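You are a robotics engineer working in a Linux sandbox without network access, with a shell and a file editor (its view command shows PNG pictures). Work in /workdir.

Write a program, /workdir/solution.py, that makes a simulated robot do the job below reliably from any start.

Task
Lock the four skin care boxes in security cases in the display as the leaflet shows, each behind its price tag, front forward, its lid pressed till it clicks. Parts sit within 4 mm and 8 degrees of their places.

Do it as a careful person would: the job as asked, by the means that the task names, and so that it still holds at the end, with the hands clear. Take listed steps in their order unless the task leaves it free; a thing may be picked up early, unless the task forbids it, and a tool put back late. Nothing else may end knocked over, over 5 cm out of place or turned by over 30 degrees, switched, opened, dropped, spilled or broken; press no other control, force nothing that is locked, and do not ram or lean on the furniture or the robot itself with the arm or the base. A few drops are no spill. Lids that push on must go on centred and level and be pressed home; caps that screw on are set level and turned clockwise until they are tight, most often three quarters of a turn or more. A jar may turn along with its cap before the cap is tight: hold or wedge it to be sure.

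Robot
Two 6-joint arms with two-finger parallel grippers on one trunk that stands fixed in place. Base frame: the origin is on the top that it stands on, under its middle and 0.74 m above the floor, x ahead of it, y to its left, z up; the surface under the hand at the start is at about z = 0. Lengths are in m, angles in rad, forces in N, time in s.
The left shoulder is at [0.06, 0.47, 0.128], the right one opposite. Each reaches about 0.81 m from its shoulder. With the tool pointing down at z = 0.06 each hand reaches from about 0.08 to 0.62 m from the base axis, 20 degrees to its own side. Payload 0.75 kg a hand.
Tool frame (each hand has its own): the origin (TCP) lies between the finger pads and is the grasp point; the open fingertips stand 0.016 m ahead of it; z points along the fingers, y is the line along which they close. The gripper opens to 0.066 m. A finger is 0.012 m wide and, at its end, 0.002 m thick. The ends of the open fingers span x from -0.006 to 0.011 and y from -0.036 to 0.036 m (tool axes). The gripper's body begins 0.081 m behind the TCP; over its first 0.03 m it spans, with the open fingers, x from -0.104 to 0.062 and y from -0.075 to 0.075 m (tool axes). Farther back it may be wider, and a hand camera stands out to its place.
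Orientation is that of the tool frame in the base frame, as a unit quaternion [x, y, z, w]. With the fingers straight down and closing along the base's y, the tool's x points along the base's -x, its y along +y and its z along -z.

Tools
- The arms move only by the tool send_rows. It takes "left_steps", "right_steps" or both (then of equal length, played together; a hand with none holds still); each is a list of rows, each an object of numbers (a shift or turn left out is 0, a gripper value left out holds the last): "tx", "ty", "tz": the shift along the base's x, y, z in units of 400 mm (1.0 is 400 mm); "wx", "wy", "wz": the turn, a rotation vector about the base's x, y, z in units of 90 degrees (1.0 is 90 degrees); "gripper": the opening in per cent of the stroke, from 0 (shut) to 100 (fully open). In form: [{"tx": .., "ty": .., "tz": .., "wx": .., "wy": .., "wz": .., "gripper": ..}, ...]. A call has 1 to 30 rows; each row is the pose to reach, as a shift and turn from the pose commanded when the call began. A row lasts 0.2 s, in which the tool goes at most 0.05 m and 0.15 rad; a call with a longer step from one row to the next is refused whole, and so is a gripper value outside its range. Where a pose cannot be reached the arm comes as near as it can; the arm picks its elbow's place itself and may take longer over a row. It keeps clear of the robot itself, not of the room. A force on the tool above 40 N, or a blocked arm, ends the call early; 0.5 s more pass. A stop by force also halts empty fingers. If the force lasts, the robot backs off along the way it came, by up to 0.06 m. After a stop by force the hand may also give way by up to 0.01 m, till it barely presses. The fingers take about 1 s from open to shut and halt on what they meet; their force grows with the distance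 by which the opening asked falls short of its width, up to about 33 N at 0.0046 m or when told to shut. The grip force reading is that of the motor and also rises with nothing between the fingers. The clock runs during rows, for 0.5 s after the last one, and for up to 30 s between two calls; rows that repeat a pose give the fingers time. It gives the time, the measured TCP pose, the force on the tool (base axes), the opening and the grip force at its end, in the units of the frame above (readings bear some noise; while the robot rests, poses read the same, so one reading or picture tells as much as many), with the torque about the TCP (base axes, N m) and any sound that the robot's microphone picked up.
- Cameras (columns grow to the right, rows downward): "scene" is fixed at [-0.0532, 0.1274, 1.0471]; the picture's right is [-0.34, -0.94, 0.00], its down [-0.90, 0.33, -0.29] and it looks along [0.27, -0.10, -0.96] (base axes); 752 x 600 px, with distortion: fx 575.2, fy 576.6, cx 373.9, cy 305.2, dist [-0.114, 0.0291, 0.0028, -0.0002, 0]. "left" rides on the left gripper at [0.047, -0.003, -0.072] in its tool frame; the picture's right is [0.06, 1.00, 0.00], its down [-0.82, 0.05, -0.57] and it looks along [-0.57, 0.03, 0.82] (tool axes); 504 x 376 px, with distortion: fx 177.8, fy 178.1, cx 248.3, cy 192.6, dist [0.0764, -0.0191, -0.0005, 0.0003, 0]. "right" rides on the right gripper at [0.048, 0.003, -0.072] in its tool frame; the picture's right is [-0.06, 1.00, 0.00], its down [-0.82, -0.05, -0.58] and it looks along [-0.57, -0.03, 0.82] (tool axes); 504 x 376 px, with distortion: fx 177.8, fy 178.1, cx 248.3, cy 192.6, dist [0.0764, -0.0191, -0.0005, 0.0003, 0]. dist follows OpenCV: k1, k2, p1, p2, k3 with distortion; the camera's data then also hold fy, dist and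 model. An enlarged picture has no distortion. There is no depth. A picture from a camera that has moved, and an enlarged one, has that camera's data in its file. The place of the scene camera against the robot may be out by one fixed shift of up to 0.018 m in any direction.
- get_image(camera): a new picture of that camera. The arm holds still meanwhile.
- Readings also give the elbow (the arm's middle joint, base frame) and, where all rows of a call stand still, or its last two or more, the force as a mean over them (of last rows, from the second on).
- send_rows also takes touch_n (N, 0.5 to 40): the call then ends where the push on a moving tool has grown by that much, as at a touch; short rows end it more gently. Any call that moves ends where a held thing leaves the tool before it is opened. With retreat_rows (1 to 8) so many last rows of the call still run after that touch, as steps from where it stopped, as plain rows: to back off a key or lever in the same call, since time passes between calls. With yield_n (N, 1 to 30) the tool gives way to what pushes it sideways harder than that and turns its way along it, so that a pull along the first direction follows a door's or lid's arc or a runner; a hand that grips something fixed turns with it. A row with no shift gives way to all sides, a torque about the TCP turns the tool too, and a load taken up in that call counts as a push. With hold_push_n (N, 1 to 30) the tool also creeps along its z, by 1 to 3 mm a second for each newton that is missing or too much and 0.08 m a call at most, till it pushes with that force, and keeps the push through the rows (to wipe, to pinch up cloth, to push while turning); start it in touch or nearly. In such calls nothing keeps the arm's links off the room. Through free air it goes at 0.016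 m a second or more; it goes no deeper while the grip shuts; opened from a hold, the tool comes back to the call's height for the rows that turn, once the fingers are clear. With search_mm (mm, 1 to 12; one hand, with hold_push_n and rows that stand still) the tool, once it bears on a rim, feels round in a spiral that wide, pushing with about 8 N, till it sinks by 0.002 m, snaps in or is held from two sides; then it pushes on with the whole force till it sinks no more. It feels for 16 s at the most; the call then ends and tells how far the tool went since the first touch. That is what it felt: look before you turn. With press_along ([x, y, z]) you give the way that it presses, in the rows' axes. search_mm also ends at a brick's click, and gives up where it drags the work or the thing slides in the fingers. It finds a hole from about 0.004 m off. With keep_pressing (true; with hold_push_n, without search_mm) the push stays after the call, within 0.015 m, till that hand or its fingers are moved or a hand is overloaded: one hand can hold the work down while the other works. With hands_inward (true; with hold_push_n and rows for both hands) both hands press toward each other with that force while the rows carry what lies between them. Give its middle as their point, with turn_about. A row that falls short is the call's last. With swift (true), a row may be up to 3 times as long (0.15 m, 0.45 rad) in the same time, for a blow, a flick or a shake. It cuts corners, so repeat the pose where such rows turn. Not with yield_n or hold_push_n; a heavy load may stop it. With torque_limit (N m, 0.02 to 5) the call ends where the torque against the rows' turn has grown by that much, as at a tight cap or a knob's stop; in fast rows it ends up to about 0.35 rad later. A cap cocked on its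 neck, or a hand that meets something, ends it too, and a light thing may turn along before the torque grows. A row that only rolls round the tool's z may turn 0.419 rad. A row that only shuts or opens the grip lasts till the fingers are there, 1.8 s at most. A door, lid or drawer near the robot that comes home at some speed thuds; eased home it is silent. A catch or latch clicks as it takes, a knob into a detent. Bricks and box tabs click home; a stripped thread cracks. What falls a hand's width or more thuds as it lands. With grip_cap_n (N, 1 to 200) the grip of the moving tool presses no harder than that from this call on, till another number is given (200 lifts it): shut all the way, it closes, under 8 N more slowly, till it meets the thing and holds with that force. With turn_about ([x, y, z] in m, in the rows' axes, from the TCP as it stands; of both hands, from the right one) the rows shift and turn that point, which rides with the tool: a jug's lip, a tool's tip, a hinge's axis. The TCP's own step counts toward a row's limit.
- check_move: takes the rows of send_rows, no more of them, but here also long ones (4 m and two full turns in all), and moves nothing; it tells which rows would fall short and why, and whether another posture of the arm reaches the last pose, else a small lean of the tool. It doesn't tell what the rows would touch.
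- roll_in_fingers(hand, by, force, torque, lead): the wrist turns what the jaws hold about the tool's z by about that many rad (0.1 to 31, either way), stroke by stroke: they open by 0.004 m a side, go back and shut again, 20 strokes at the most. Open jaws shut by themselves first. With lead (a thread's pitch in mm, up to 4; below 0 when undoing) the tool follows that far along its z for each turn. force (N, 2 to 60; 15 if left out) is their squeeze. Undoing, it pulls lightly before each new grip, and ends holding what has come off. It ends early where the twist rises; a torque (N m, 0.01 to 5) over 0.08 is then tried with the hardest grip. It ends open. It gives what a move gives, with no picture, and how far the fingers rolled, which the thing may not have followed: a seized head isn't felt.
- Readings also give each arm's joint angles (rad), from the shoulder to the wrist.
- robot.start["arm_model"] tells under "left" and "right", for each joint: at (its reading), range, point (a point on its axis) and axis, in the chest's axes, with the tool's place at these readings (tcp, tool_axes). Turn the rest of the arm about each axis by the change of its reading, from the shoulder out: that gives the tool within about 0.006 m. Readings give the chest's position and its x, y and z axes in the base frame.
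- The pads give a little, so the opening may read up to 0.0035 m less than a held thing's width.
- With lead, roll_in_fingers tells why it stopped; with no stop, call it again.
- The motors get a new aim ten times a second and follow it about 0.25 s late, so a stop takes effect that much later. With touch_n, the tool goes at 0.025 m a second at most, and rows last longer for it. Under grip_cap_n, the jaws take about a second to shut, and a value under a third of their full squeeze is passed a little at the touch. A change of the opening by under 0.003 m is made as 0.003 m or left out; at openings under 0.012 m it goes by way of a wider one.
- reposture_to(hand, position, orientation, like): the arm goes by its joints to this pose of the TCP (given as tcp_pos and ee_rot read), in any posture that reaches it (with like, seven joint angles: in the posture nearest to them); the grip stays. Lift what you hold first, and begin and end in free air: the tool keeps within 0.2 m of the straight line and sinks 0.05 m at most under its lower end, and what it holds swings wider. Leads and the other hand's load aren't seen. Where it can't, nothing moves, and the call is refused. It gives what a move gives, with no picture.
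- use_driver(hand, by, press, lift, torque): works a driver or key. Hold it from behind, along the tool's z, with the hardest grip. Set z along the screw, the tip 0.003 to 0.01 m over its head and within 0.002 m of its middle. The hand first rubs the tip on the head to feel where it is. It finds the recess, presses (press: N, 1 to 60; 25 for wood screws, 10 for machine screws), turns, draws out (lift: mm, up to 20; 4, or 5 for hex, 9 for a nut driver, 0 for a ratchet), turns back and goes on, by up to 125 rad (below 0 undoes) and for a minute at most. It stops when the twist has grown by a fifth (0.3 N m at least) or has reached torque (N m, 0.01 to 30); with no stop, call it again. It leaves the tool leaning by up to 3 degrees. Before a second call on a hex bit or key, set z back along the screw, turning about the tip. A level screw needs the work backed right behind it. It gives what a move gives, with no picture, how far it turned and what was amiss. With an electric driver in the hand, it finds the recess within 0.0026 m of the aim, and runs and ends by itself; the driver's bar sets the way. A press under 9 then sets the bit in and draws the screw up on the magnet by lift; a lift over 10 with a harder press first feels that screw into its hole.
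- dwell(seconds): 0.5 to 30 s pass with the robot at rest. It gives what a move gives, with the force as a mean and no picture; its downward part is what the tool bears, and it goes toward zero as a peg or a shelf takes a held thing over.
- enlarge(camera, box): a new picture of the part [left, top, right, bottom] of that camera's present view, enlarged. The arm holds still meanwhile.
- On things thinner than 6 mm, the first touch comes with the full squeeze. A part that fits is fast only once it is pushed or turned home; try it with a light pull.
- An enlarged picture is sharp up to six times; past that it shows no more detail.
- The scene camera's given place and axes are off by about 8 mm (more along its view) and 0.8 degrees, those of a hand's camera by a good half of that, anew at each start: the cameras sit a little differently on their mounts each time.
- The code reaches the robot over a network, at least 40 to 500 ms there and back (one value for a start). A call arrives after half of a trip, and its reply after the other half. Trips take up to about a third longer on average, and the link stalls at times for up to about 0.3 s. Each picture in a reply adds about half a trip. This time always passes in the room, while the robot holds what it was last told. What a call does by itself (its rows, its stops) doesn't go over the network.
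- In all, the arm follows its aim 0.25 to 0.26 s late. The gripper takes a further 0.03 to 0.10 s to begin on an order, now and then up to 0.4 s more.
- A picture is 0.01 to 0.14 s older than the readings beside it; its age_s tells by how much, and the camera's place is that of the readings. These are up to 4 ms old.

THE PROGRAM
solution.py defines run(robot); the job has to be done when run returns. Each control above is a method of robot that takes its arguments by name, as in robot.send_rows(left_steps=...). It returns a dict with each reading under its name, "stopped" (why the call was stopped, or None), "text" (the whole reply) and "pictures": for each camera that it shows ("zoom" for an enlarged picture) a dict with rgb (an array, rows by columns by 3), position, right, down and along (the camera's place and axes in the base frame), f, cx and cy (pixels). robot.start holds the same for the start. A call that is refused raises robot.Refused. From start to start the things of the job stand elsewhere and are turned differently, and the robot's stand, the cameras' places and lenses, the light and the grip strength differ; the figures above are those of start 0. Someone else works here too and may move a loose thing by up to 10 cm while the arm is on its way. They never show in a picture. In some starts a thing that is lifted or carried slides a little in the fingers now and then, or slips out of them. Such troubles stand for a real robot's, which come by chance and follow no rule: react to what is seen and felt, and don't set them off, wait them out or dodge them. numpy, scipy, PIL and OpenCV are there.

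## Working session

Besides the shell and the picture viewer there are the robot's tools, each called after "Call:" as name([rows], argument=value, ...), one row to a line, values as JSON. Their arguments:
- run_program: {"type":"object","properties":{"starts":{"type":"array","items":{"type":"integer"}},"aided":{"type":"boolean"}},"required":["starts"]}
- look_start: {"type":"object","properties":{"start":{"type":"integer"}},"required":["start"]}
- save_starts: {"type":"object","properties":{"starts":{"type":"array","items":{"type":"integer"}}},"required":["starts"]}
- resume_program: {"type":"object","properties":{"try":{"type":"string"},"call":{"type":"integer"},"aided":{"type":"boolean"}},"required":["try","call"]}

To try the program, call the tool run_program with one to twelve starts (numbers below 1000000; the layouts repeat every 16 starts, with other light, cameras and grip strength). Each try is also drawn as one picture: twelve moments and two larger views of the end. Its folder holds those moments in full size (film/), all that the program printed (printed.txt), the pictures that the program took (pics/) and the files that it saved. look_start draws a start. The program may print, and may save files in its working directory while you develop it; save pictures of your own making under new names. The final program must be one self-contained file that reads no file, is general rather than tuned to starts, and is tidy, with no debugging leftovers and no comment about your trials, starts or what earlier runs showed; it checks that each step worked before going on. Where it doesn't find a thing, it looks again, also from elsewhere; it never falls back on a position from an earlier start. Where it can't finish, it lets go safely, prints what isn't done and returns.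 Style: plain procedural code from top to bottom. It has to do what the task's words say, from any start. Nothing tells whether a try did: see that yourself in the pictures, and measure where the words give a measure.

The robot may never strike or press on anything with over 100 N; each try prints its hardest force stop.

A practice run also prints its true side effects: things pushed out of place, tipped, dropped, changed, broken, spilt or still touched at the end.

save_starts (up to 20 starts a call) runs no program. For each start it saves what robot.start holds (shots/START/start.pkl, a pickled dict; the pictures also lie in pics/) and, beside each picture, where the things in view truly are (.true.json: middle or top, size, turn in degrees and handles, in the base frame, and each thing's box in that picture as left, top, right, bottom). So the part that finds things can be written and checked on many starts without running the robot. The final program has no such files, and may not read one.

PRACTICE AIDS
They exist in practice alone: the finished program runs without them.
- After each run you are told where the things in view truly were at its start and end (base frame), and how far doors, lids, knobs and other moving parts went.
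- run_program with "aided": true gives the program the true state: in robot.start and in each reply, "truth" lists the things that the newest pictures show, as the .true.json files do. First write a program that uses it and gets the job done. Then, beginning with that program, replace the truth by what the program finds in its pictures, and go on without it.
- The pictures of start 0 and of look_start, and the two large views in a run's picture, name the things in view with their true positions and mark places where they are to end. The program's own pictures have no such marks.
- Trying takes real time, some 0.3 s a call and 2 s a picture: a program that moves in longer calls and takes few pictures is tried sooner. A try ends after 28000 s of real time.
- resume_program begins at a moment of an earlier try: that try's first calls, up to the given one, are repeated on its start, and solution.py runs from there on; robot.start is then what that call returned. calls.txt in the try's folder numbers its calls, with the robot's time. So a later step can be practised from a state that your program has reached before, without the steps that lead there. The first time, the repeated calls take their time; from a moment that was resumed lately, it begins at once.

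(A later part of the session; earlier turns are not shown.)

```bash
cd /workdir && cat src/00_head.py src/10_models.py
```

```text
"""Lock four skin care boxes in security cases in a display.

Order of work, as on the leaflet: cases into the pockets, boxes into the cases, lids pressed on.
Places come from fitting edge models of the parts to the pictures.  The scene camera finds
the parts; the hand camera then measures the hand, the held part and its place before every grip
and every insertion.
"""
import itertools

import cv2
import numpy as np
from scipy.spatial.transform import Rotation

MM = 0.001
DEG = np.pi / 180
HANDS = ("left", "right")
UP = np.array([0.0, 0.0, 1.0])
STROKE = 0.066
SHOULDER = {"left": np.array([0.06, 0.47, 0.128]), "right": np.array([0.06, -0.47, 0.128])}


class Trouble(Exception):
    """A step did not work."""


# ---------------------------------------------------------------- poses

def rot_x(a):
    c, s = np.cos(a), np.sin(a)
    return np.array([[1.0, 0, 0], [0, c, -s], [0, s, c]])


def rot_y(a):
    c, s = np.cos(a), np.sin(a)
    return np.array([[c, 0, s], [0, 1.0, 0], [-s, 0, c]])


def rot_z(a):
    c, s = np.cos(a), np.sin(a)
    return np.array([[c, -s, 0], [s, c, 0], [0, 0, 1.0]])


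def pose(p=(0, 0, 0), R=np.eye(3)):
    T = np.eye(4)
    T[:3, :3] = R
    T[:3, 3] = p
    return T


def inverse(T):
    return pose(-T[:3, :3].T @ T[:3, 3], T[:3, :3].T)


def place(T, points):
    return np.asarray(points) @ T[:3, :3].T + T[:3, 3]


def shifted(T, by):
    return pose(T[:3, 3] + by, T[:3, :3])


def nudged(T, d):
    """T shifted by d[:3] and turned about its own origin by the rotation vector d[3:]."""
    return pose(T[:3, 3] + d[:3], cv2.Rodrigues(np.array(d[3:], float))[0] @ T[:3, :3])


def offset(A, B):
    """The nudge that takes B to A."""
    return np.r_[A[:3, 3] - B[:3, 3], Rotation.from_matrix(A[:3, :3] @ B[:3, :3].T).as_rotvec()]


def spread(shift_mm, turn_deg):
    """Covariance of a nudge from its standard deviations."""
    return np.diag(np.r_[np.ones(3) * shift_mm * MM, np.ones(3) * turn_deg * DEG] ** 2)


def norm(v):
    return np.linalg.norm(v, axis=-1)


def bearing(v):
    return np.arctan2(v[1], v[0])


def unit(v):
    return v / (norm(v)[..., None] + 1e-12)


# ---------------------------------------------------------------- shapes of the things
# A thing's frame lies in the middle of its bounding box, z up, its front towards -y.

SIZE = {name: np.array(size) * MM for name, size in {
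    "tall case": (42, 42, 86), "wide case": (64, 48, 50),
    "tall lid": (48, 48, 34), "wide lid": (70, 54, 34),
    "serum": (34, 34, 98), "night cream": (56, 40, 62),
    "day cream": (56, 40, 62), "sun fluid": (34, 34, 98),
    "display": (305, 80.2, 26), "leaflet": (420.5, 300.7, 3)}.items()}
BOXES = ("serum", "night cream", "day cream", "sun fluid")
CASE_FLOOR, CASE_WALL, CASE_BAND, LID_KNOB, POCKET_FLOOR, BOX_FOOT = np.array([3, 1.3, 7, 3, 8, 4]) * MM
# The display's pockets from the robot's left to its right: place along the display, size, box.
POCKETS = ((-117.4 * MM, "tall", "serum"), (-44.15 * MM, "wide", "night cream"),
           (44.15 * MM, "wide", "day cream"), (117.4 * MM, "tall", "sun fluid"))
# A finger's outline as its hand's camera sees it, in tool axes, with y counted from its pad.
FINGER = np.array([(-25.2, 6.5, -50.1), (-2.2, 0.4, 16.9), (8.5, 0.1, 15.1), (19.2, 22.5, -36.7)]) * MM

# The middle of the pads in tool axes.
PAD = np.array([3, 0, 8]) * MM

# Weights on red, green and blue under which a material stands out from what lies round it.
LIGHT = np.array([0.33, 0.34, 0.33])
CLEAR = np.array([-0.9, 0.0, 1.5])
GREY = np.array([-1.0, 0.0, 1.25])
RIM = np.array([-0.35, 0.2, 1.0])
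GREEN = np.array([-0.3, 1.0, -0.7])
TINT = {"serum": np.array([-0.1, -0.9, 0.8]), "night cream": np.array([0.5, -0.9, -0.1]),
        "day cream": np.array([-1.0, 0.3, 0.4]), "sun fluid": np.array([0.8, -0.3, -0.8])}


def edge(a, b, inward, normal, other, outline, crease=(0, 0, 0), width=0.0):
    """An edge of the face with this normal; other is the normal of the face beyond it.

    outline and crease weigh the colours where that other face is turned away and where it is seen.
    With a width, it is a thin line and not a step.
    """
    return np.r_[a, b, inward, normal, other, outline, crease, width]


def block_edges(middle, size, colour):
    edges = []
    for i, j in itertools.permutations(range(3), 2):
        ei, ej, ek = np.eye(3)[[i, j, 3 - i - j]]
        for si, sj in itertools.product((-1, 1), repeat=2):
            m = middle + (si * ei + sj * ej) * size / 2
            edges.append(edge(m - ek * size / 2, m + ek * size / 2, -sj * ej, si * ei, sj * ej, colour, LIGHT))
    return edges


def outline_edges(corners, colour, normal=UP, width=0.0):
    middle = np.mean(corners, axis=0)
    return [edge(a, b, unit(middle - (a + b) / 2), normal, -normal, colour, width=width)
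            for a, b in zip(corners, np.roll(corners, 1, axis=0))]


def prism_edges(corners, height, colour):
    """The upper and the lower edge of each side of a prism; its corners run anticlockwise."""
    edges = []
    for a, b in zip(corners, np.roll(corners, -1, axis=0)):
        out = unit(np.cross(b - a, UP))
        edges += [edge(a + UP * height, b + UP * height, -out, UP, out, colour), edge(a, b, UP, out, -UP, colour)]
    return edges


def rectangle(x, y, z, half_x, half_y):
    return np.array([[x + i * half_x, y + j * half_y, z] for i, j in ((-1, -1), (1, -1), (1, 1), (-1, 1))])


def circle(x, y, z, radius, n):
    a = np.arange(n) * 2 * np.pi / n
    radius = radius / np.cos(np.pi / n)
    return np.c_[x + radius * np.cos(a), y + radius * np.sin(a), np.full(n, z)]


def finger_outline(side, opening):
    return (FINGER + [0, opening / 2, 0]) * [1, side, 1]


def shape_from(edges, blocks):
    """A shape: samples every few millimetres along its edges, and its opaque blocks (middle, size)."""
    edges = np.array(edges)
    count = np.maximum(1, (norm(edges[:, 3:6] - edges[:, :3]) - 2 * MM) // (4 * MM)).astype(int)
    number = np.repeat(np.arange(len(edges)), count)
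    e = edges[number]
    share = np.concatenate([(np.arange(n) + 1.0) / (n + 1) for n in count])[:, None]
    return dict(point=e[:, :3] + share * (e[:, 3:6] - e[:, :3]), along=unit(e[:, 3:6] - e[:, :3]),
                inward=e[:, 6:9], normal=e[:, 9:12], other=e[:, 12:15], outline=e[:, 15:18],
                crease=e[:, 18:21], width=e[:, 21], number=number, blocks=blocks)


def build_shape(kind):
    size = SIZE[kind]
    top = size[2] / 2
    if kind in BOXES:
        blocks = [(np.zeros(3), size)]
        edges = block_edges(*blocks[0], TINT[kind])
    elif kind.endswith("lid"):
        blocks = [(-UP * LID_KNOB / 2, size - UP * LID_KNOB)]
        edges = block_edges(*blocks[0], -LIGHT) + outline_edges(circle(0, 0, top, 11 * MM, 20), LIGHT)
    elif kind.endswith("case"):
        blocks = [(UP * (CASE_FLOOR / 2 - top), np.r_[size[:2], CASE_FLOOR])]
        edges = block_edges(*blocks[0], CLEAR)
        edges += outline_edges(rectangle(0, 0, top, *(size[:2] / 2 - 0.2 * MM)), RIM, width=1.3 * MM)
    elif kind == "leaflet":
        blocks = [(np.zeros(3), size)]
        edges = outline_edges(rectangle(0, 0, top, *size[:2] / 2), LIGHT)
    else:
        rail = np.array([size[0], 3.75 * MM, 27.3 * MM])
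        blocks = [(np.zeros(3), size), (np.array([0, -size[1] - rail[1], rail[2] - size[2]]) / 2, rail)]
        edges = block_edges(*blocks[0], -LIGHT) + [e for e in block_edges(*blocks[1], GREEN) if e[5] > 0]
        for x, form, _ in POCKETS:
            edges += outline_edges(rectangle(x, 0, top, *(SIZE[form + " case"][:2] / 2 + 4.25 * MM)), -LIGHT)
        tab = np.array([14, 49.6, 2]) * MM
        for side in (-1, 1):
            edges += block_edges(np.array([side * (size[0] + tab[0]), 0, tab[2] - size[2]]) / 2, tab, -LIGHT)
    return shape_from(edges, blocks)


def side_on_case(kind):
    """A case that is seen from the side shows only its floor and the band round its mouth."""
    size, blocks = SIZE[kind], SHAPE[kind]["blocks"]
    edges = block_edges(*blocks[0], GREY)
    for i, side in itertools.product((0, 1), (-1, 1)):
        across = np.eye(3)[i]
        band = np.r_[size[:2], CASE_BAND] * (1 - across) + across * CASE_WALL
        middle = UP * (size[2] - CASE_BAND) / 2 + side * across * (size - CASE_WALL) / 2
        edges += [e for e in block_edges(middle, band, GREY) if e[1 - i] != e[4 - i]]
        blocks = blocks + [(middle, band)]
    return shape_from(edges, blocks)


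def stand_shape():
    """What stands fixed on the table, in the base frame: the arms' plates with what they bear, and the foot of the post."""
    half = np.array([(102.3, 42.4, 0), (42.4, 102.3, 0), (-42.4, 102.3, 0), (-90, 54.5, 0), (-177, 54.5, 0), (-197, 34.5, 0)]) * MM
    edges, blocks = prism_edges(circle(0, 0, 0, 49.3 * MM, 16), 0, np.array([-0.8, -0.3, 0.3]))[1::2], []
    for foot in [SHOULDER[hand] * [1, 1, 0] for hand in HANDS]:
        edges += prism_edges(np.r_[half, half[::-1] * [1, -1, 1]] + foot, 9 * MM, -LIGHT)
        blocks += [(foot + (0, 0, 0.04), np.array([0.125, 0.125, 0.08])), (foot + (-0.129, 0, 0.028), np.array([0.122, 0.082, 0.056]))]
    return shape_from(edges, blocks)


def upright(T):
    return T[2, 2] > 0.9


def side_on(thing, eye):
    """Whether a thing is a loose case that lies on its side or is seen from the side."""
    T, loose_case = thing["pose"], "case" in thing.get("kind", "") and thing.get("slot") is None
    return bool(loose_case and min(unit(eye - T[:3, 3]) @ T[:3, 2], T[2, 2] + 0.3) < (0.75 if thing.get("tumbled") else 0.55))


SHAPE = {kind: build_shape(kind) for kind in SIZE}
SHAPE.update({kind + " side on": side_on_case(kind) for kind in ("tall case", "wide case")})
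SHAPE["fingers"] = shape_from([e for side in (-1, 1) for e in outline_edges(finger_outline(side, STROKE), -LIGHT, -UP)[1:]], [])
SHAPE["stand"] = stand_shape()
```

```bash
cd /workdir && cat src/40_eyes.py
```

```text
# ---------------------------------------------------------------- where a hand truly is
# The readings are off by errors that the hand camera reveals.  A Kalman filter keeps them for each arm:
# joint offsets (6), sag (2), the foot's place (6), the tool's seat (6) and a rest that changes on the way (6).

ERROR_SIZE = np.r_[[2.5 * DEG] * 6, [DEG] * 2, [2 * MM] * 3, [0.3 * DEG] * 3, [2 * MM] * 3, [0.6 * DEG] * 3, [MM] * 3, [0.3 * DEG] * 3]


def sag(q, errors):
    return np.array([0, errors[6] * (np.sin(q[1]) + np.sin(q[1] + q[2]) - 1), errors[7] * (np.sin(q[1] + q[2]) - 1), 0, 0, 0])


def foot_error(hand, errors):
    return nudged(pose(SHOULDER[hand]), errors[8:14]) @ pose(-SHOULDER[hand])


def true_tool(hand, q, errors):
    """The tool's true pose at these readings of the joints."""
    T = tool_pose(hand, q + errors[:6] + sag(q, errors))
    return nudged(foot_error(hand, errors) @ T @ nudged(pose(), errors[14:20]), errors[20:])


def joints_for(job, hand, T):
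    """The readings of the joints at which the tool truly has this pose."""
    errors = job[hand]["errors"]
    T = inverse(foot_error(hand, errors)) @ nudged(T, -errors[20:]) @ inverse(nudged(pose(), errors[14:20]))
    q = joint_angles(hand, T) - errors[:6]
    return q - sag(q, errors)


def joints_now(job, hand):
    return joint_angles(hand, reading(job, hand))


def tool_now(job, hand):
    return true_tool(hand, joints_now(job, hand), job[hand]["errors"])


def error_gradient(hand, q, errors, mount):
    """The true pose of what is mounted on the tool, and how it moves with each error."""
    T = true_tool(hand, q, errors) @ mount
    return T, np.array([offset(true_tool(hand, q, errors + 1e-5 * e) @ mount, T) / 1e-5 for e in np.eye(len(errors))]).T


def doubt_at(job, hand, q):
    """How far the tool may be from where it is thought to be at these joint angles (one standard deviation)."""
    H = error_gradient(hand, q, job[hand]["errors"], pose())[1][:3]
    return np.sqrt(np.linalg.eigvalsh(H @ job[hand]["doubt"] @ H.T).max())


def camera_mount(picture, given):
    """How well a picture shows the open fingers, and where the hand camera sits by them."""
    fits = []
    for depth in (-8 * MM, 0, 8 * MM):
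        fingers = dict(kind="fingers", pose=pose(given[:3, 2] * depth), cov=spread(8, 0.5))
        for shift, _ in best_shifts(picture, [visible_edges(picture, given, fingers)], 30, 2, 1):
            fingers["pose"] = shifted(fingers["pose"], given[:3, :2] @ shift * 0.07 / picture["f"])
            fits += fit([picture], steady(given), [fingers])[1]
    best = max(fits, key=lambda fingers: fingers["support"], default=dict(support=0, pose=pose()))
    return best["support"], inverse(best["pose"]) @ given if best["support"] > 0.4 else given


def mask_fingers(job, hand, picture):
    covered = np.zeros_like(picture["free"])
    for side in (-1, 1):
        outline = finger_outline(side, job["reply"][hand + "_width"])
        rest = outline[[3, 0, 0]] + np.array([(1.5, 200, 0), (-10, 200, -25), (-10, 3, -25)]) * MM * [1, side, 1]
        cv2.fillPoly(covered, [np.rint(project(picture, job[hand]["mount"], np.r_[outline, rest])[0]).astype(np.int32)], 1)
    covered[:16] = 1
    picture["free"] &= 1 - cv2.dilate(covered, np.ones((7, 7), np.uint8))
    return picture


def picture_of(job, camera):
    return prepare(job["robot"].get_image(camera=camera)["pictures"][camera])


def among(thing, things):
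    return any(thing is other for other in things)


def without(job, thing):
    """The job as it would stand without this thing."""
    return dict(job, things=[other for other in job["things"] if other is not thing])


def on_table(job):
    """The things whose place is known and that no hand holds."""
    return [thing for thing in job["things"] if not thing.get("lost") and not thing.get("held")]


def present_grip(picture, arm):
    """The grip that fits the picture best: the last one, or one to which the load can have slid between the pads."""
    eye = steady(arm["mount"])
    load = dict(arm["load"], held=False, pose=inverse(arm["grip"]), cov=spread(2, 3))
    last = fit([picture], eye, [load], (5, 3, 2))[1][0]
    if last["support"] > 0.8:
        return arm["grip"]
    guesses = []
    for turn, drop, sideways in itertools.product(np.arange(-30, 31, 5) * DEG, np.arange(-4, 25, 4) * MM, np.arange(-12, 13, 3) * MM):
        T = pose(PAD + (sideways, 0, drop), rot_y(turn)) @ pose(-PAD) @ load["pose"]
        edges = visible_edges(picture, eye["pose"], dict(load, pose=T))
        guesses += [(score - 0.3 * abs(turn), T) for _, score in best_shifts(picture, [edges], 3, 3, 1)]
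    best, most = arm["grip"], last["support"] + 0.1
    for _, T in sorted(guesses, key=lambda guess: -guess[0])[:6]:
        new = fit([picture], eye, [dict(load, pose=T, cov=spread(np.array([5, 1, 5]), np.array([2, 6, 1])))])[1][0]
        merit = new["support"] * min(1, new["seen"] / max(last["seen"], 1)) ** 0.5 - 0.4 * norm(offset(new["pose"], load["pose"])[3:])
        if merit > most:
            best, most = inverse(new["pose"]), merit
    return best


def anchored(job, thing):
    """A part has little play in its slot, so each picture reckons it from its place anew."""
    kind = thing["kind"]
    if thing.get("slot") is None:
        return thing
    return dict(thing, prior=turned_like(goal_pose(job, kind, thing["slot"]), thing["pose"], kind),
                cov=resting(1.3, 1.5) if kind in BOXES else resting(0.8, 1))


def learn_errors(arm, hand, q, camera):
    """Correct an arm's errors by the measured pose of its camera."""
    before = arm["errors"]
    for _ in range(3):
        eye, H = error_gradient(hand, q, arm["errors"], arm["mount"])
        S = H @ arm["doubt"] @ H.T
        gain = arm["doubt"] @ H.T @ np.linalg.inv(S)
        arm["errors"] = before + gain @ (offset(camera["pose"], eye) + H @ (arm["errors"] - before))
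    arm["doubt"] = arm["doubt"] - gain @ (S - camera["cov"]) @ gain.T


def look(job, hand, focus=(), picture=None):
    """Measure the hand, its load and the things in its view.  False if the picture doesn't match what is expected."""
    picture = mask_fingers(job, hand, picture or picture_of(job, hand))
    arm, q = job[hand], joints_now(job, hand)
    kept = np.r_[np.ones(20), np.full(6, np.exp(-norm(q - arm["looked_at"]) / 0.3))]
    arm["errors"] = arm["errors"] * kept
    arm["doubt"] = arm["doubt"] * np.outer(kept, kept) + np.diag(ERROR_SIZE ** 2 * np.r_[np.full(20, 0.0004), 1.15 - kept[20:] ** 2])
    arm["looked_at"] = q
    eye, H = error_gradient(hand, q, arm["errors"], arm["mount"])
    camera = dict(pose=eye, cov=H @ arm["doubt"] @ H.T)
    blur = 2.5 * picture["f"] * np.sqrt(np.trace(camera["cov"][3:, 3:]) / 3 + np.trace(camera["cov"][:3, :3]) / 3 / 0.17 ** 2)
    load = [arm["load"]] if arm["load"] else []
    for thing in load:
        arm["grip"] = present_grip(picture, arm)
        thing["pose"] = eye @ inverse(arm["grip"] @ arm["mount"])
        thing["cov"] = lever(thing["pose"][:3, 3] - tool_now(job, hand)[:3, 3])
        thing["cov"] = thing["cov"] @ spread(2, 3) @ thing["cov"].T
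    known = on_table(job) + load
    amount = {id(thing): visible_edges(picture, eye, thing, known)["weight"].sum() for thing in known}
    near = [t for t in on_table(job) if amount[id(t)] > 3 and t["kind"] != "leaflet" and (among(t, focus) or not t.get("missed"))]
    chosen = load + sorted(near, key=lambda t: -amount[id(t)] - 1000 * among(t, focus))[:7]
    others = [thing for thing in known if not among(thing, chosen)]
    start = [anchored(job, thing) for thing in chosen]
    refined, fitted = align(picture, camera, start, others, blur if blur > 7 else 0)
    if match(fitted) < 0.8:
        wider = align(picture, camera, start, others, max(1.5 * blur, 16))
        if match(wider[1]) > match(fitted) + 0.03:
            refined, fitted = wider
    arm.update(picture=picture, eye=refined)
    for thing in known:
        thing.update(seen=0, support=0)
    for thing, new in zip(chosen, fitted):
        thing.update(seen=new["seen"], support=new["support"])
    for thing, new in zip(load, fitted):
        if confirmed(thing):
            arm["grip"] = inverse(new["pose"]) @ refined["pose"] @ inverse(arm["mount"])
            thing["pose"] = new["pose"] if match(fitted) >= 0.5 else tool_now(job, hand) @ inverse(arm["grip"])
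    if match(fitted) < 0.5:
        return False
    learn_errors(arm, hand, q, refined)
    for thing, new in list(zip(chosen, fitted))[len(load):]:
        if thing["kind"] == "display":
            if confirmed(thing) and thing.get("missed"):
                thing.update(pose=new["pose"], cov=resting(0.8, 0.2), missed=False)
        elif confirmed(thing):
            if thing.get("slot") is None or thing["seen"] > 12 and thing["support"] > 0.75:
                thing.update(pose=new["pose"], cov=new["cov"] + resting(0.4, 0.4))
            if not among(thing, focus):
                read(picture, refined["pose"], thing, known)
            thing["missed"] = False
        elif thing["seen"] > 18 and thing["support"] < 0.2 and thing.get("slot") is None:
            thing["missed"] = True
    return True


def confirmed(thing):
    """Whether the last picture showed a thing where it is thought to be.  Less will do for one that is hard to make out."""
    return thing["seen"] > 6 and thing["support"] > max(0.55 - 0.04 * thing.get("failures", 0), 0.43)


# ---------------------------------------------------------------- the scene camera

STAND = dict(kind="stand", pose=pose(), cov=spread(0.3, 0.03))


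def enlarged(job, picture, point):
    """An enlarged picture of the scene camera that shows some 0.3 m round a point."""
    at, depth = project(picture, job["scene"]["pose"], point)
    ray = (at - picture["centre"]) / picture["f"]
    uv = picture["centre"] + picture["f"] * ray * (1 + np.dot(picture["barrel"], [ray @ ray, (ray @ ray) ** 2]))
    whole = np.array(picture["free"].shape[::-1])
    half = whole / np.clip(2500 * depth / picture["f"], 1.5, 6) / 2
    uv = np.clip(uv, half, whole - half)
    return prepare(job["robot"].enlarge(camera="scene", box=[int(v) for v in np.r_[uv - half, uv + half]])["pictures"]["zoom"])


def calibrated(picture):
    """The scene camera, fitted to what stands fixed on the table from starts at several distances and rolls."""
    starts = [picture["given"] @ pose(UP * depth * MM, rot_z(roll * DEG)) for depth in (-30, -15, 0, 15, 30) for roll in (-0.8, 0.8)]
    return max((align(picture, dict(pose=T, cov=spread(12, 0.8)), [STAND], [], 45) for T in starts), key=lambda fitted: match(fitted[1]))


def first_survey(job):
    """Calibrate the scene camera and find the things in its picture."""
    picture = picture_of(job, "scene")
    given = dict(pose=picture["given"], cov=spread(12, 0.8))
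    camera, plates = calibrated(picture)
    camera = camera if match(plates) > 0.4 else given
    things = search(picture, camera, [kind for kind in COUNT for _ in range(COUNT[kind])], [], 0.38)
    pictures = [picture]
    for reaches in ((5, 3, 2, 2), (8, 5, 3, 2, 2)):
        start = [dict(thing, cov=resting(10, 5)) for thing in things]
        camera, (_, *things) = fit(pictures, dict(given, pose=camera["pose"], prior=given["pose"]), [STAND] + start, reaches)
        job["scene"] = camera
        if len(pictures) == 1:
            points = [t["pose"][:3, 3] for t in things if t["kind"] in BOXES or (t["kind"] != "display" and t["merit"] < 0.7)]
            points += [p for t in things if t["kind"] == "display" for p in place(t["pose"], [(-0.09, 0, 0), (0.09, 0, 0)])]
            pictures += [enlarged(job, picture, point) for point in points]
    things = [t for t in things if t["support"] > (0.3 if t["kind"] == "leaflet" else 0.5)]
    job["things"] = [dict(t, cov=t["cov"] + resting(0.4, 0.4 * (t["kind"] != "display"))) for t in things]
    job["bare"] = without_parts(picture, camera["pose"], job["things"])
    for thing, zoom in itertools.product(job["things"], pictures[1:]):
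        read(zoom, camera["pose"], thing, job["things"])
```

```bash
cd /workdir && cat src/60_act.py
```

```text
# ---------------------------------------------------------------- moving among the things

def other_hand(hand):
    return HANDS[1 - HANDS.index(hand)]


def glide(job, hand, T, speed=0.06):
    """Straight to a true pose nearby."""
    follow(job, hand, timed(hand, straight(job, hand, tool_now(job, hand), T), speed))


def travel(job, hand, T, opening=None, lowest=0.0):
    """To a true pose, over whatever stands between."""
    arm, width = job[hand], max(job["reply"][hand + "_width"], opening or 0)
    moving = carrying(arm["load"], arm["grip"], width) if arm["load"] else hand_blocks(width)
    legs = route(job, hand, tool_now(job, hand), T, moving, obstacles(job), lowest)
    if legs is None:
        raise Trouble("no clear way for the %s arm" % hand)
    arm["parked"] = False
    if legs:
        paths = [timed(hand, leg, 0.17) for leg in legs]
        follow(job, hand, np.concatenate([np.r_[path, path[-1:]] for path in paths])[:-1], opening)


def berths(hand):
    """The poses in which a hand can wait: close beside its foot, or swung back and stretched."""
    turns = [(rot_z(swing * np.sign(SHOULDER[hand][1])), reach) for swing, reach in ((1.23, 0.245), (1.7, 0.4), (2.2, 0.42), (2.7, 0.42))]
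    return [pose(SHOULDER[hand] * [1, 1, 0] + R @ (reach, 0, 0.3), R @ rot_y(np.pi)) for R, reach in turns]


def best_berth(hand, picture):
    """The berth in which an arm hides least of the table from the scene camera; of like ones, the first."""
    spots = project(picture, picture["given"], TABLE[30:145:3, 28:-28:3] + UP * 0.02)[0]
    covers = [covered_by(picture, picture["given"], arm_chain(hand, joint_angles(hand, T))) for T in berths(hand)]
    hides = [in_view(dict(free=cover & picture["free"]), spots).mean() + 0.006 * i for i, cover in enumerate(covers)]
    return berths(hand)[np.argmin(hides)]


def park(job, hand):
    """Out of the way of the other arm and of the scene camera."""
    arm = job[hand]
    if not arm["parked"]:
        try:
            travel(job, hand, arm["berth"], lowest=0.2)
        except Trouble:
            now = tool_now(job, hand)
            glide(job, hand, shifted(now, UP * max(0, 0.2 - now[2, 3])))
            reposture(job, hand, berths(hand)[0])
            arm["synced"] = False
    if not arm["synced"]:
        reposture(job, hand, arm["berth"])
    arm["parked"] = True


def set_opening(job, hand, opening):
    send(job, hand, [job[hand]["command"]], opening)
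    return job["reply"][hand + "_width"]


def grasping(job, hand, width):
    """Shut the fingers and tell whether they stop at this width."""
    return -4.5 * MM < set_opening(job, hand, 0) - width < 2 * MM


def see(job, hand, thing):
    """Look, and make sure that a thing is where it is thought to be."""
    if not look(job, hand, [thing]) or not confirmed(thing):
        lose(job, thing)
        raise Trouble("the %s is not seen where it was" % thing["kind"])


# ---------------------------------------------------------------- taking and setting down

STIFFNESS = np.array([90.0, 190.0, 190.0, 20.0, 35.0, 10.0])
FINGERTIPS = np.array([(-6, 0, 17), (11, 0, 17)]) * MM


def pick(job, plan):
    hand, thing, grip, width = plan["hand"], plan["thing"], plan["grip"], plan["width"]
    arm = job[hand]
    arm["opening"] = min(STROKE, width + 0.02)
    park(job, other_hand(hand))
    if not arm["synced"]:
        park(job, hand)
    rise = hover_rise(thing, thing["pose"] @ grip)
    for _ in range(4):
        unsure = doubt_at(job, hand, joints_for(job, hand, thing["pose"] @ grip)) > 3.5 * MM
        travel(job, hand, shifted(thing["pose"] @ grip, UP * (rise + 0.04 * unsure)), arm["opening"])
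        see(job, hand, thing)
        miss = offset(tool_now(job, hand), shifted(thing["pose"] @ grip, UP * rise))
        if norm(miss[:3]) < 4 * MM and norm(miss[3:]) < 3 * DEG:
            break
    for speed in (0.09, 0.06, 0.06):
        glide(job, hand, thing["pose"] @ grip, speed)
        see(job, hand, thing)
        miss = offset(tool_now(job, hand), thing["pose"] @ grip)
        if norm(miss[:3]) < 2.5 * MM and norm(miss[3:]) < 2 * DEG:
            break
    if norm(miss[:3]) > 6 * MM or not grasping(job, hand, width):
        arm["failed"].append(thing["pose"] @ grip)
        raise Trouble("the fingers did not close on the " + thing["kind"])
    thing.update(held=True, slot=None, clicked=False)
    along_pads = [1, 0, 1] * (inverse(thing["pose"] @ grip) @ tool_now(job, hand))[:3, 3]
    arm.update(load=thing, grip=grip @ pose(along_pads), width=width, setbacks=0)


def lift(job, hand):
    """Raise a load and see that it has come along.  From close beside the arm's foot it is drawn away first."""
    arm, T = job[hand], tool_now(job, hand)
    load, blocks = arm["load"], carrying(arm["load"], arm["grip"], arm["width"])
    if clearance([T], blocks[-1:], FOOT_ROOM) < 8 * MM:
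        away = unit((load["pose"][:3, 3] - SHOULDER[hand]) * [1, 1, 0])
        ways = [shifted(T, rot_z(a) @ away * by + UP * 2 * MM) for by in (0.012, 0.02, 0.028) for a in (0, -0.8, 0.8)]
        T = max(ways, key=lambda T: min(clearance([T], blocks[-1:], FOOT_ROOM, 0.012), clearance([T], blocks, obstacles(job)[1:])))
        glide(job, hand, T, 0.04)
    glide(job, hand, shifted(T, UP * hover_rise(load, T)), 0.15)
    look(job, hand)
    if not confirmed(load):
        raise Trouble("the %s is not seen in the fingers" % load["kind"])


def see_load(job, plan):
    """Look at the held thing and at its slot; where it has slid in the fingers, make sure that the plan still works."""
    hand, thing, parts = plan["hand"], plan["thing"], in_slot(job, plan["slot"])
    placed = look(job, hand, [thing, display_of(job)] + parts)
    if not confirmed(thing) or not placed and plan["slot"] is not None:
        raise Trouble("the %s is not seen in the fingers and over its place" % thing["kind"])
    slide = offset(job[hand]["grip"], plan["grip"])
    if norm(slide[:3]) > 5 * MM or norm(slide[3:]) > 4 * DEG:
        plan["grip"] = job[hand]["grip"]
        if not with_goals(job, [plan], [plan["goal"]], 0.02, obstacles(job, parts), most_lean(thing["kind"], plan["slot"])):
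            raise Trouble("the %s slid in the fingers" % thing["kind"])


def seat_of(job, plan):
    """The planned goal, moved to where the slot's case truly stands."""
    goal = plan["goal"]
    for case in in_slot(job, plan["slot"])[:1]:
        nominal = goal_pose(job, case["kind"], plan["slot"])
        d = min((offset(case["pose"] @ S, nominal) for S in symmetries(case["kind"])), key=lambda d: abs(d[5]))
        goal = nudged(goal, d * [1, 1, 0, 0, 0, 1])
    return goal


def foot_gap(job, plan, height):
    """The nudge that takes the held thing's foot to this height over its seat, and how far its corners are out sideways."""
    thing, wanted = plan["thing"], shifted(seat_of(job, plan), UP * height)
    half = SIZE[thing["kind"]] / 2
    foot, corners = pose(-UP * half[2]), rectangle(0, 0, -half[2], half[0], half[1])
    return offset(wanted @ foot, thing["pose"] @ foot), norm((place(thing["pose"], corners) - place(wanted, corners))[:, :2]).max()


def trim(job, hand, gap):
    """Close a small sideways gap of the load's foot by the waist and the wrist alone, which have little friction."""
    q, load, free = joints_now(job, hand), job[hand]["load"], [0, 3, 4, 5]
    foot = place(load["pose"], -UP * SIZE[load["kind"]][2] / 2)
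    J = lever(foot - tool_now(job, hand)[:3, 3]) @ jacobian(hand, q)
    allowed = np.array([0.3 * MM, 0.3 * MM, 5 * MM, 0.8 * DEG, 0.8 * DEG, 0.4 * DEG])
    q[free] += np.linalg.lstsq(J[:, free] / allowed[:, None], gap / allowed, rcond=None)[0]
    follow(job, hand, [q])


def enter(job, plan, entry, within):
    """Line the held thing up just over the height at which it meets its seat's rim, and take it in."""
    hand, kind, over = plan["hand"], plan["thing"]["kind"], entry + 5 * MM
    glide(job, hand, shifted(seat_of(job, plan), UP * over) @ job[hand]["grip"])
    for _ in range(10):
        see_load(job, plan)
        gap, sideways = foot_gap(job, plan, over)
        near = -4.5 * MM < gap[2] < 4 * MM and norm(gap[3:5]) < 2.2 * DEG and sideways < 5 * MM
        if sideways < within and (near or gap[2] > 0) or gap[2] > 7.5 * MM and sideways < 2.5 * MM:
            break
        if near:
            trim(job, hand, gap)
        else:
            glide(job, hand, shifted(seat_of(job, plan), UP * over) @ job[hand]["grip"])
        within += 0.15 * MM
    else:
        raise Trouble("the %s does not line up with its place" % kind)
    for _ in range(2):
        glide(job, hand, shifted(tool_now(job, hand), foot_gap(job, plan, entry - 5 * MM)[0][:3]), 0.03)
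        see_load(job, plan)
        gap, sideways = foot_gap(job, plan, entry - 5 * MM)
        if gap[2] > -4 * MM and sideways < 4 * MM:
            return
    raise Trouble("the %s does not go in" % kind)


def press(job, hand):
    """Push straight down, harder by steps, till the lid clicks.  The joints give like springs."""
    lid, rest = job[hand]["load"], job[hand]["command"]
    give, aim, felt = jacobian(hand, joints_now(job, hand))[2] / STIFFNESS, 0.0, 0.0
    while not lid["clicked"] and felt < 36 and aim < 70:
        aim += np.clip(0.45 * (35 - felt), 2.5, 14)
        send(job, hand, [tool_pose(hand, joint_angles(hand, rest) - give * share) for share in (aim - 2, aim, aim, aim)])
        felt = job["reply"][hand + "_force"][2]
    send(job, hand, [rest, rest])
    if not lid["clicked"]:
        raise Trouble("the lid did not click")


def let_go(job, hand, T, slot):
    """Open the fingers, take the load to rest at this pose, and rise from it."""
    arm, thing = job[hand], job[hand]["load"]
    opening = min(STROKE, arm["width"] + 0.012)
    if set_opening(job, hand, opening) < opening - 5 * MM and thing["kind"] in BOXES and slot is not None:
        raise Trouble("the fingers are hemmed in")
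    doubt = 0 if slot is not None else doubt_at(job, hand, joints_now(job, hand))
    thing.update(held=False, pose=T, cov=resting(1.2 + doubt / MM, 2), slot=slot, tumbled=not upright(T) or unread(thing) and thing.get("tumbled"))
    arm["load"] = None
    now = tool_now(job, hand)
    glide(job, hand, shifted(now, UP * hover_rise(thing, now)), 0.12)


def lock(job, plan):
    """Take a lid down over its box and press it home.  Once it has clicked, nothing but letting go is left."""
    hand, lid = plan["hand"], plan["thing"]
    try:
        enter(job, plan, entry_depth(lid["kind"], plan["slot"]), 1.2 * MM)
        enter(job, plan, LID_OVERLAP, 0.8 * MM)
        press(job, hand)
    except Trouble:
        if not lid["clicked"]:
            raise
        if tool_now(job, hand)[2, 3] > (seat_of(job, plan) @ job[hand]["grip"])[2, 3] + 4 * MM:
            glide(job, hand, seat_of(job, plan) @ job[hand]["grip"], 0.03)


def put(job, plan):
    hand, thing, slot = plan["hand"], plan["thing"], plan["slot"]
    arm, kind = job[hand], thing["kind"]
    entry = 0 if slot is None else entry_depth(kind, slot)
    travel(job, hand, shifted(plan["goal"], UP * (entry + 0.015)) @ arm["grip"])
    see_load(job, plan)
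    if slot is None:
        glide(job, hand, plan["goal"] @ arm["grip"], 0.04)
    elif "lid" in kind:
        lock(job, plan)
    else:
        enter(job, plan, entry, 1.2 * MM)
        seat = seat_of(job, plan)
        rim = seat[2, 3] - SIZE[kind][2] / 2 + entry
        tips = place(seat @ arm["grip"], FINGERTIPS)[:, 2].min()
        glide(job, hand, shifted(seat, UP * max(0.7 * MM, rim + 11 * MM - tips)) @ arm["grip"])
    let_go(job, hand, seat_of(job, plan), slot)
    if not look(job, hand, [thing]) or thing["support"] < (0.35 if thing["clicked"] else 0.5):
        thing["missed"] = True
        raise Trouble("the %s is not seen where it was set down" % kind)


def set_aside(job, hand):
    """Set a load down as it hangs, on the free spot that the arm reaches best."""
    arm, now = job[hand], tool_now(job, hand)
    load, blocks = arm["load"], carrying(arm["load"], arm["grip"], STROKE)
    height = now[2, 3] - clearance([now], blocks, FIXED[:1], 1) + 2 * MM
    goals = [pose(spot + UP * height, rot_z(bearing(spot - SHOULDER[hand]) - bearing(now[:3, 3] - SHOULDER[hand])) @ now[:3, :3])
             for spot in free_spots(job, load)[0]]
    goal = max(goals, key=lambda T: min(room(joints_for(job, hand, T)), 0.3) + 15 * clearance([T], blocks, obstacles(job)[1:])
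               - abs(norm(T[:3, 3] - SHOULDER[hand]) - 0.4) - 0.2 * norm(T[:3, 3] - now[:3, 3]))
    travel(job, hand, shifted(goal, UP * 0.02))
    glide(job, hand, goal, 0.03)
    let_go(job, hand, goal @ inverse(arm["grip"]), None)
    load["missed"] = True
```

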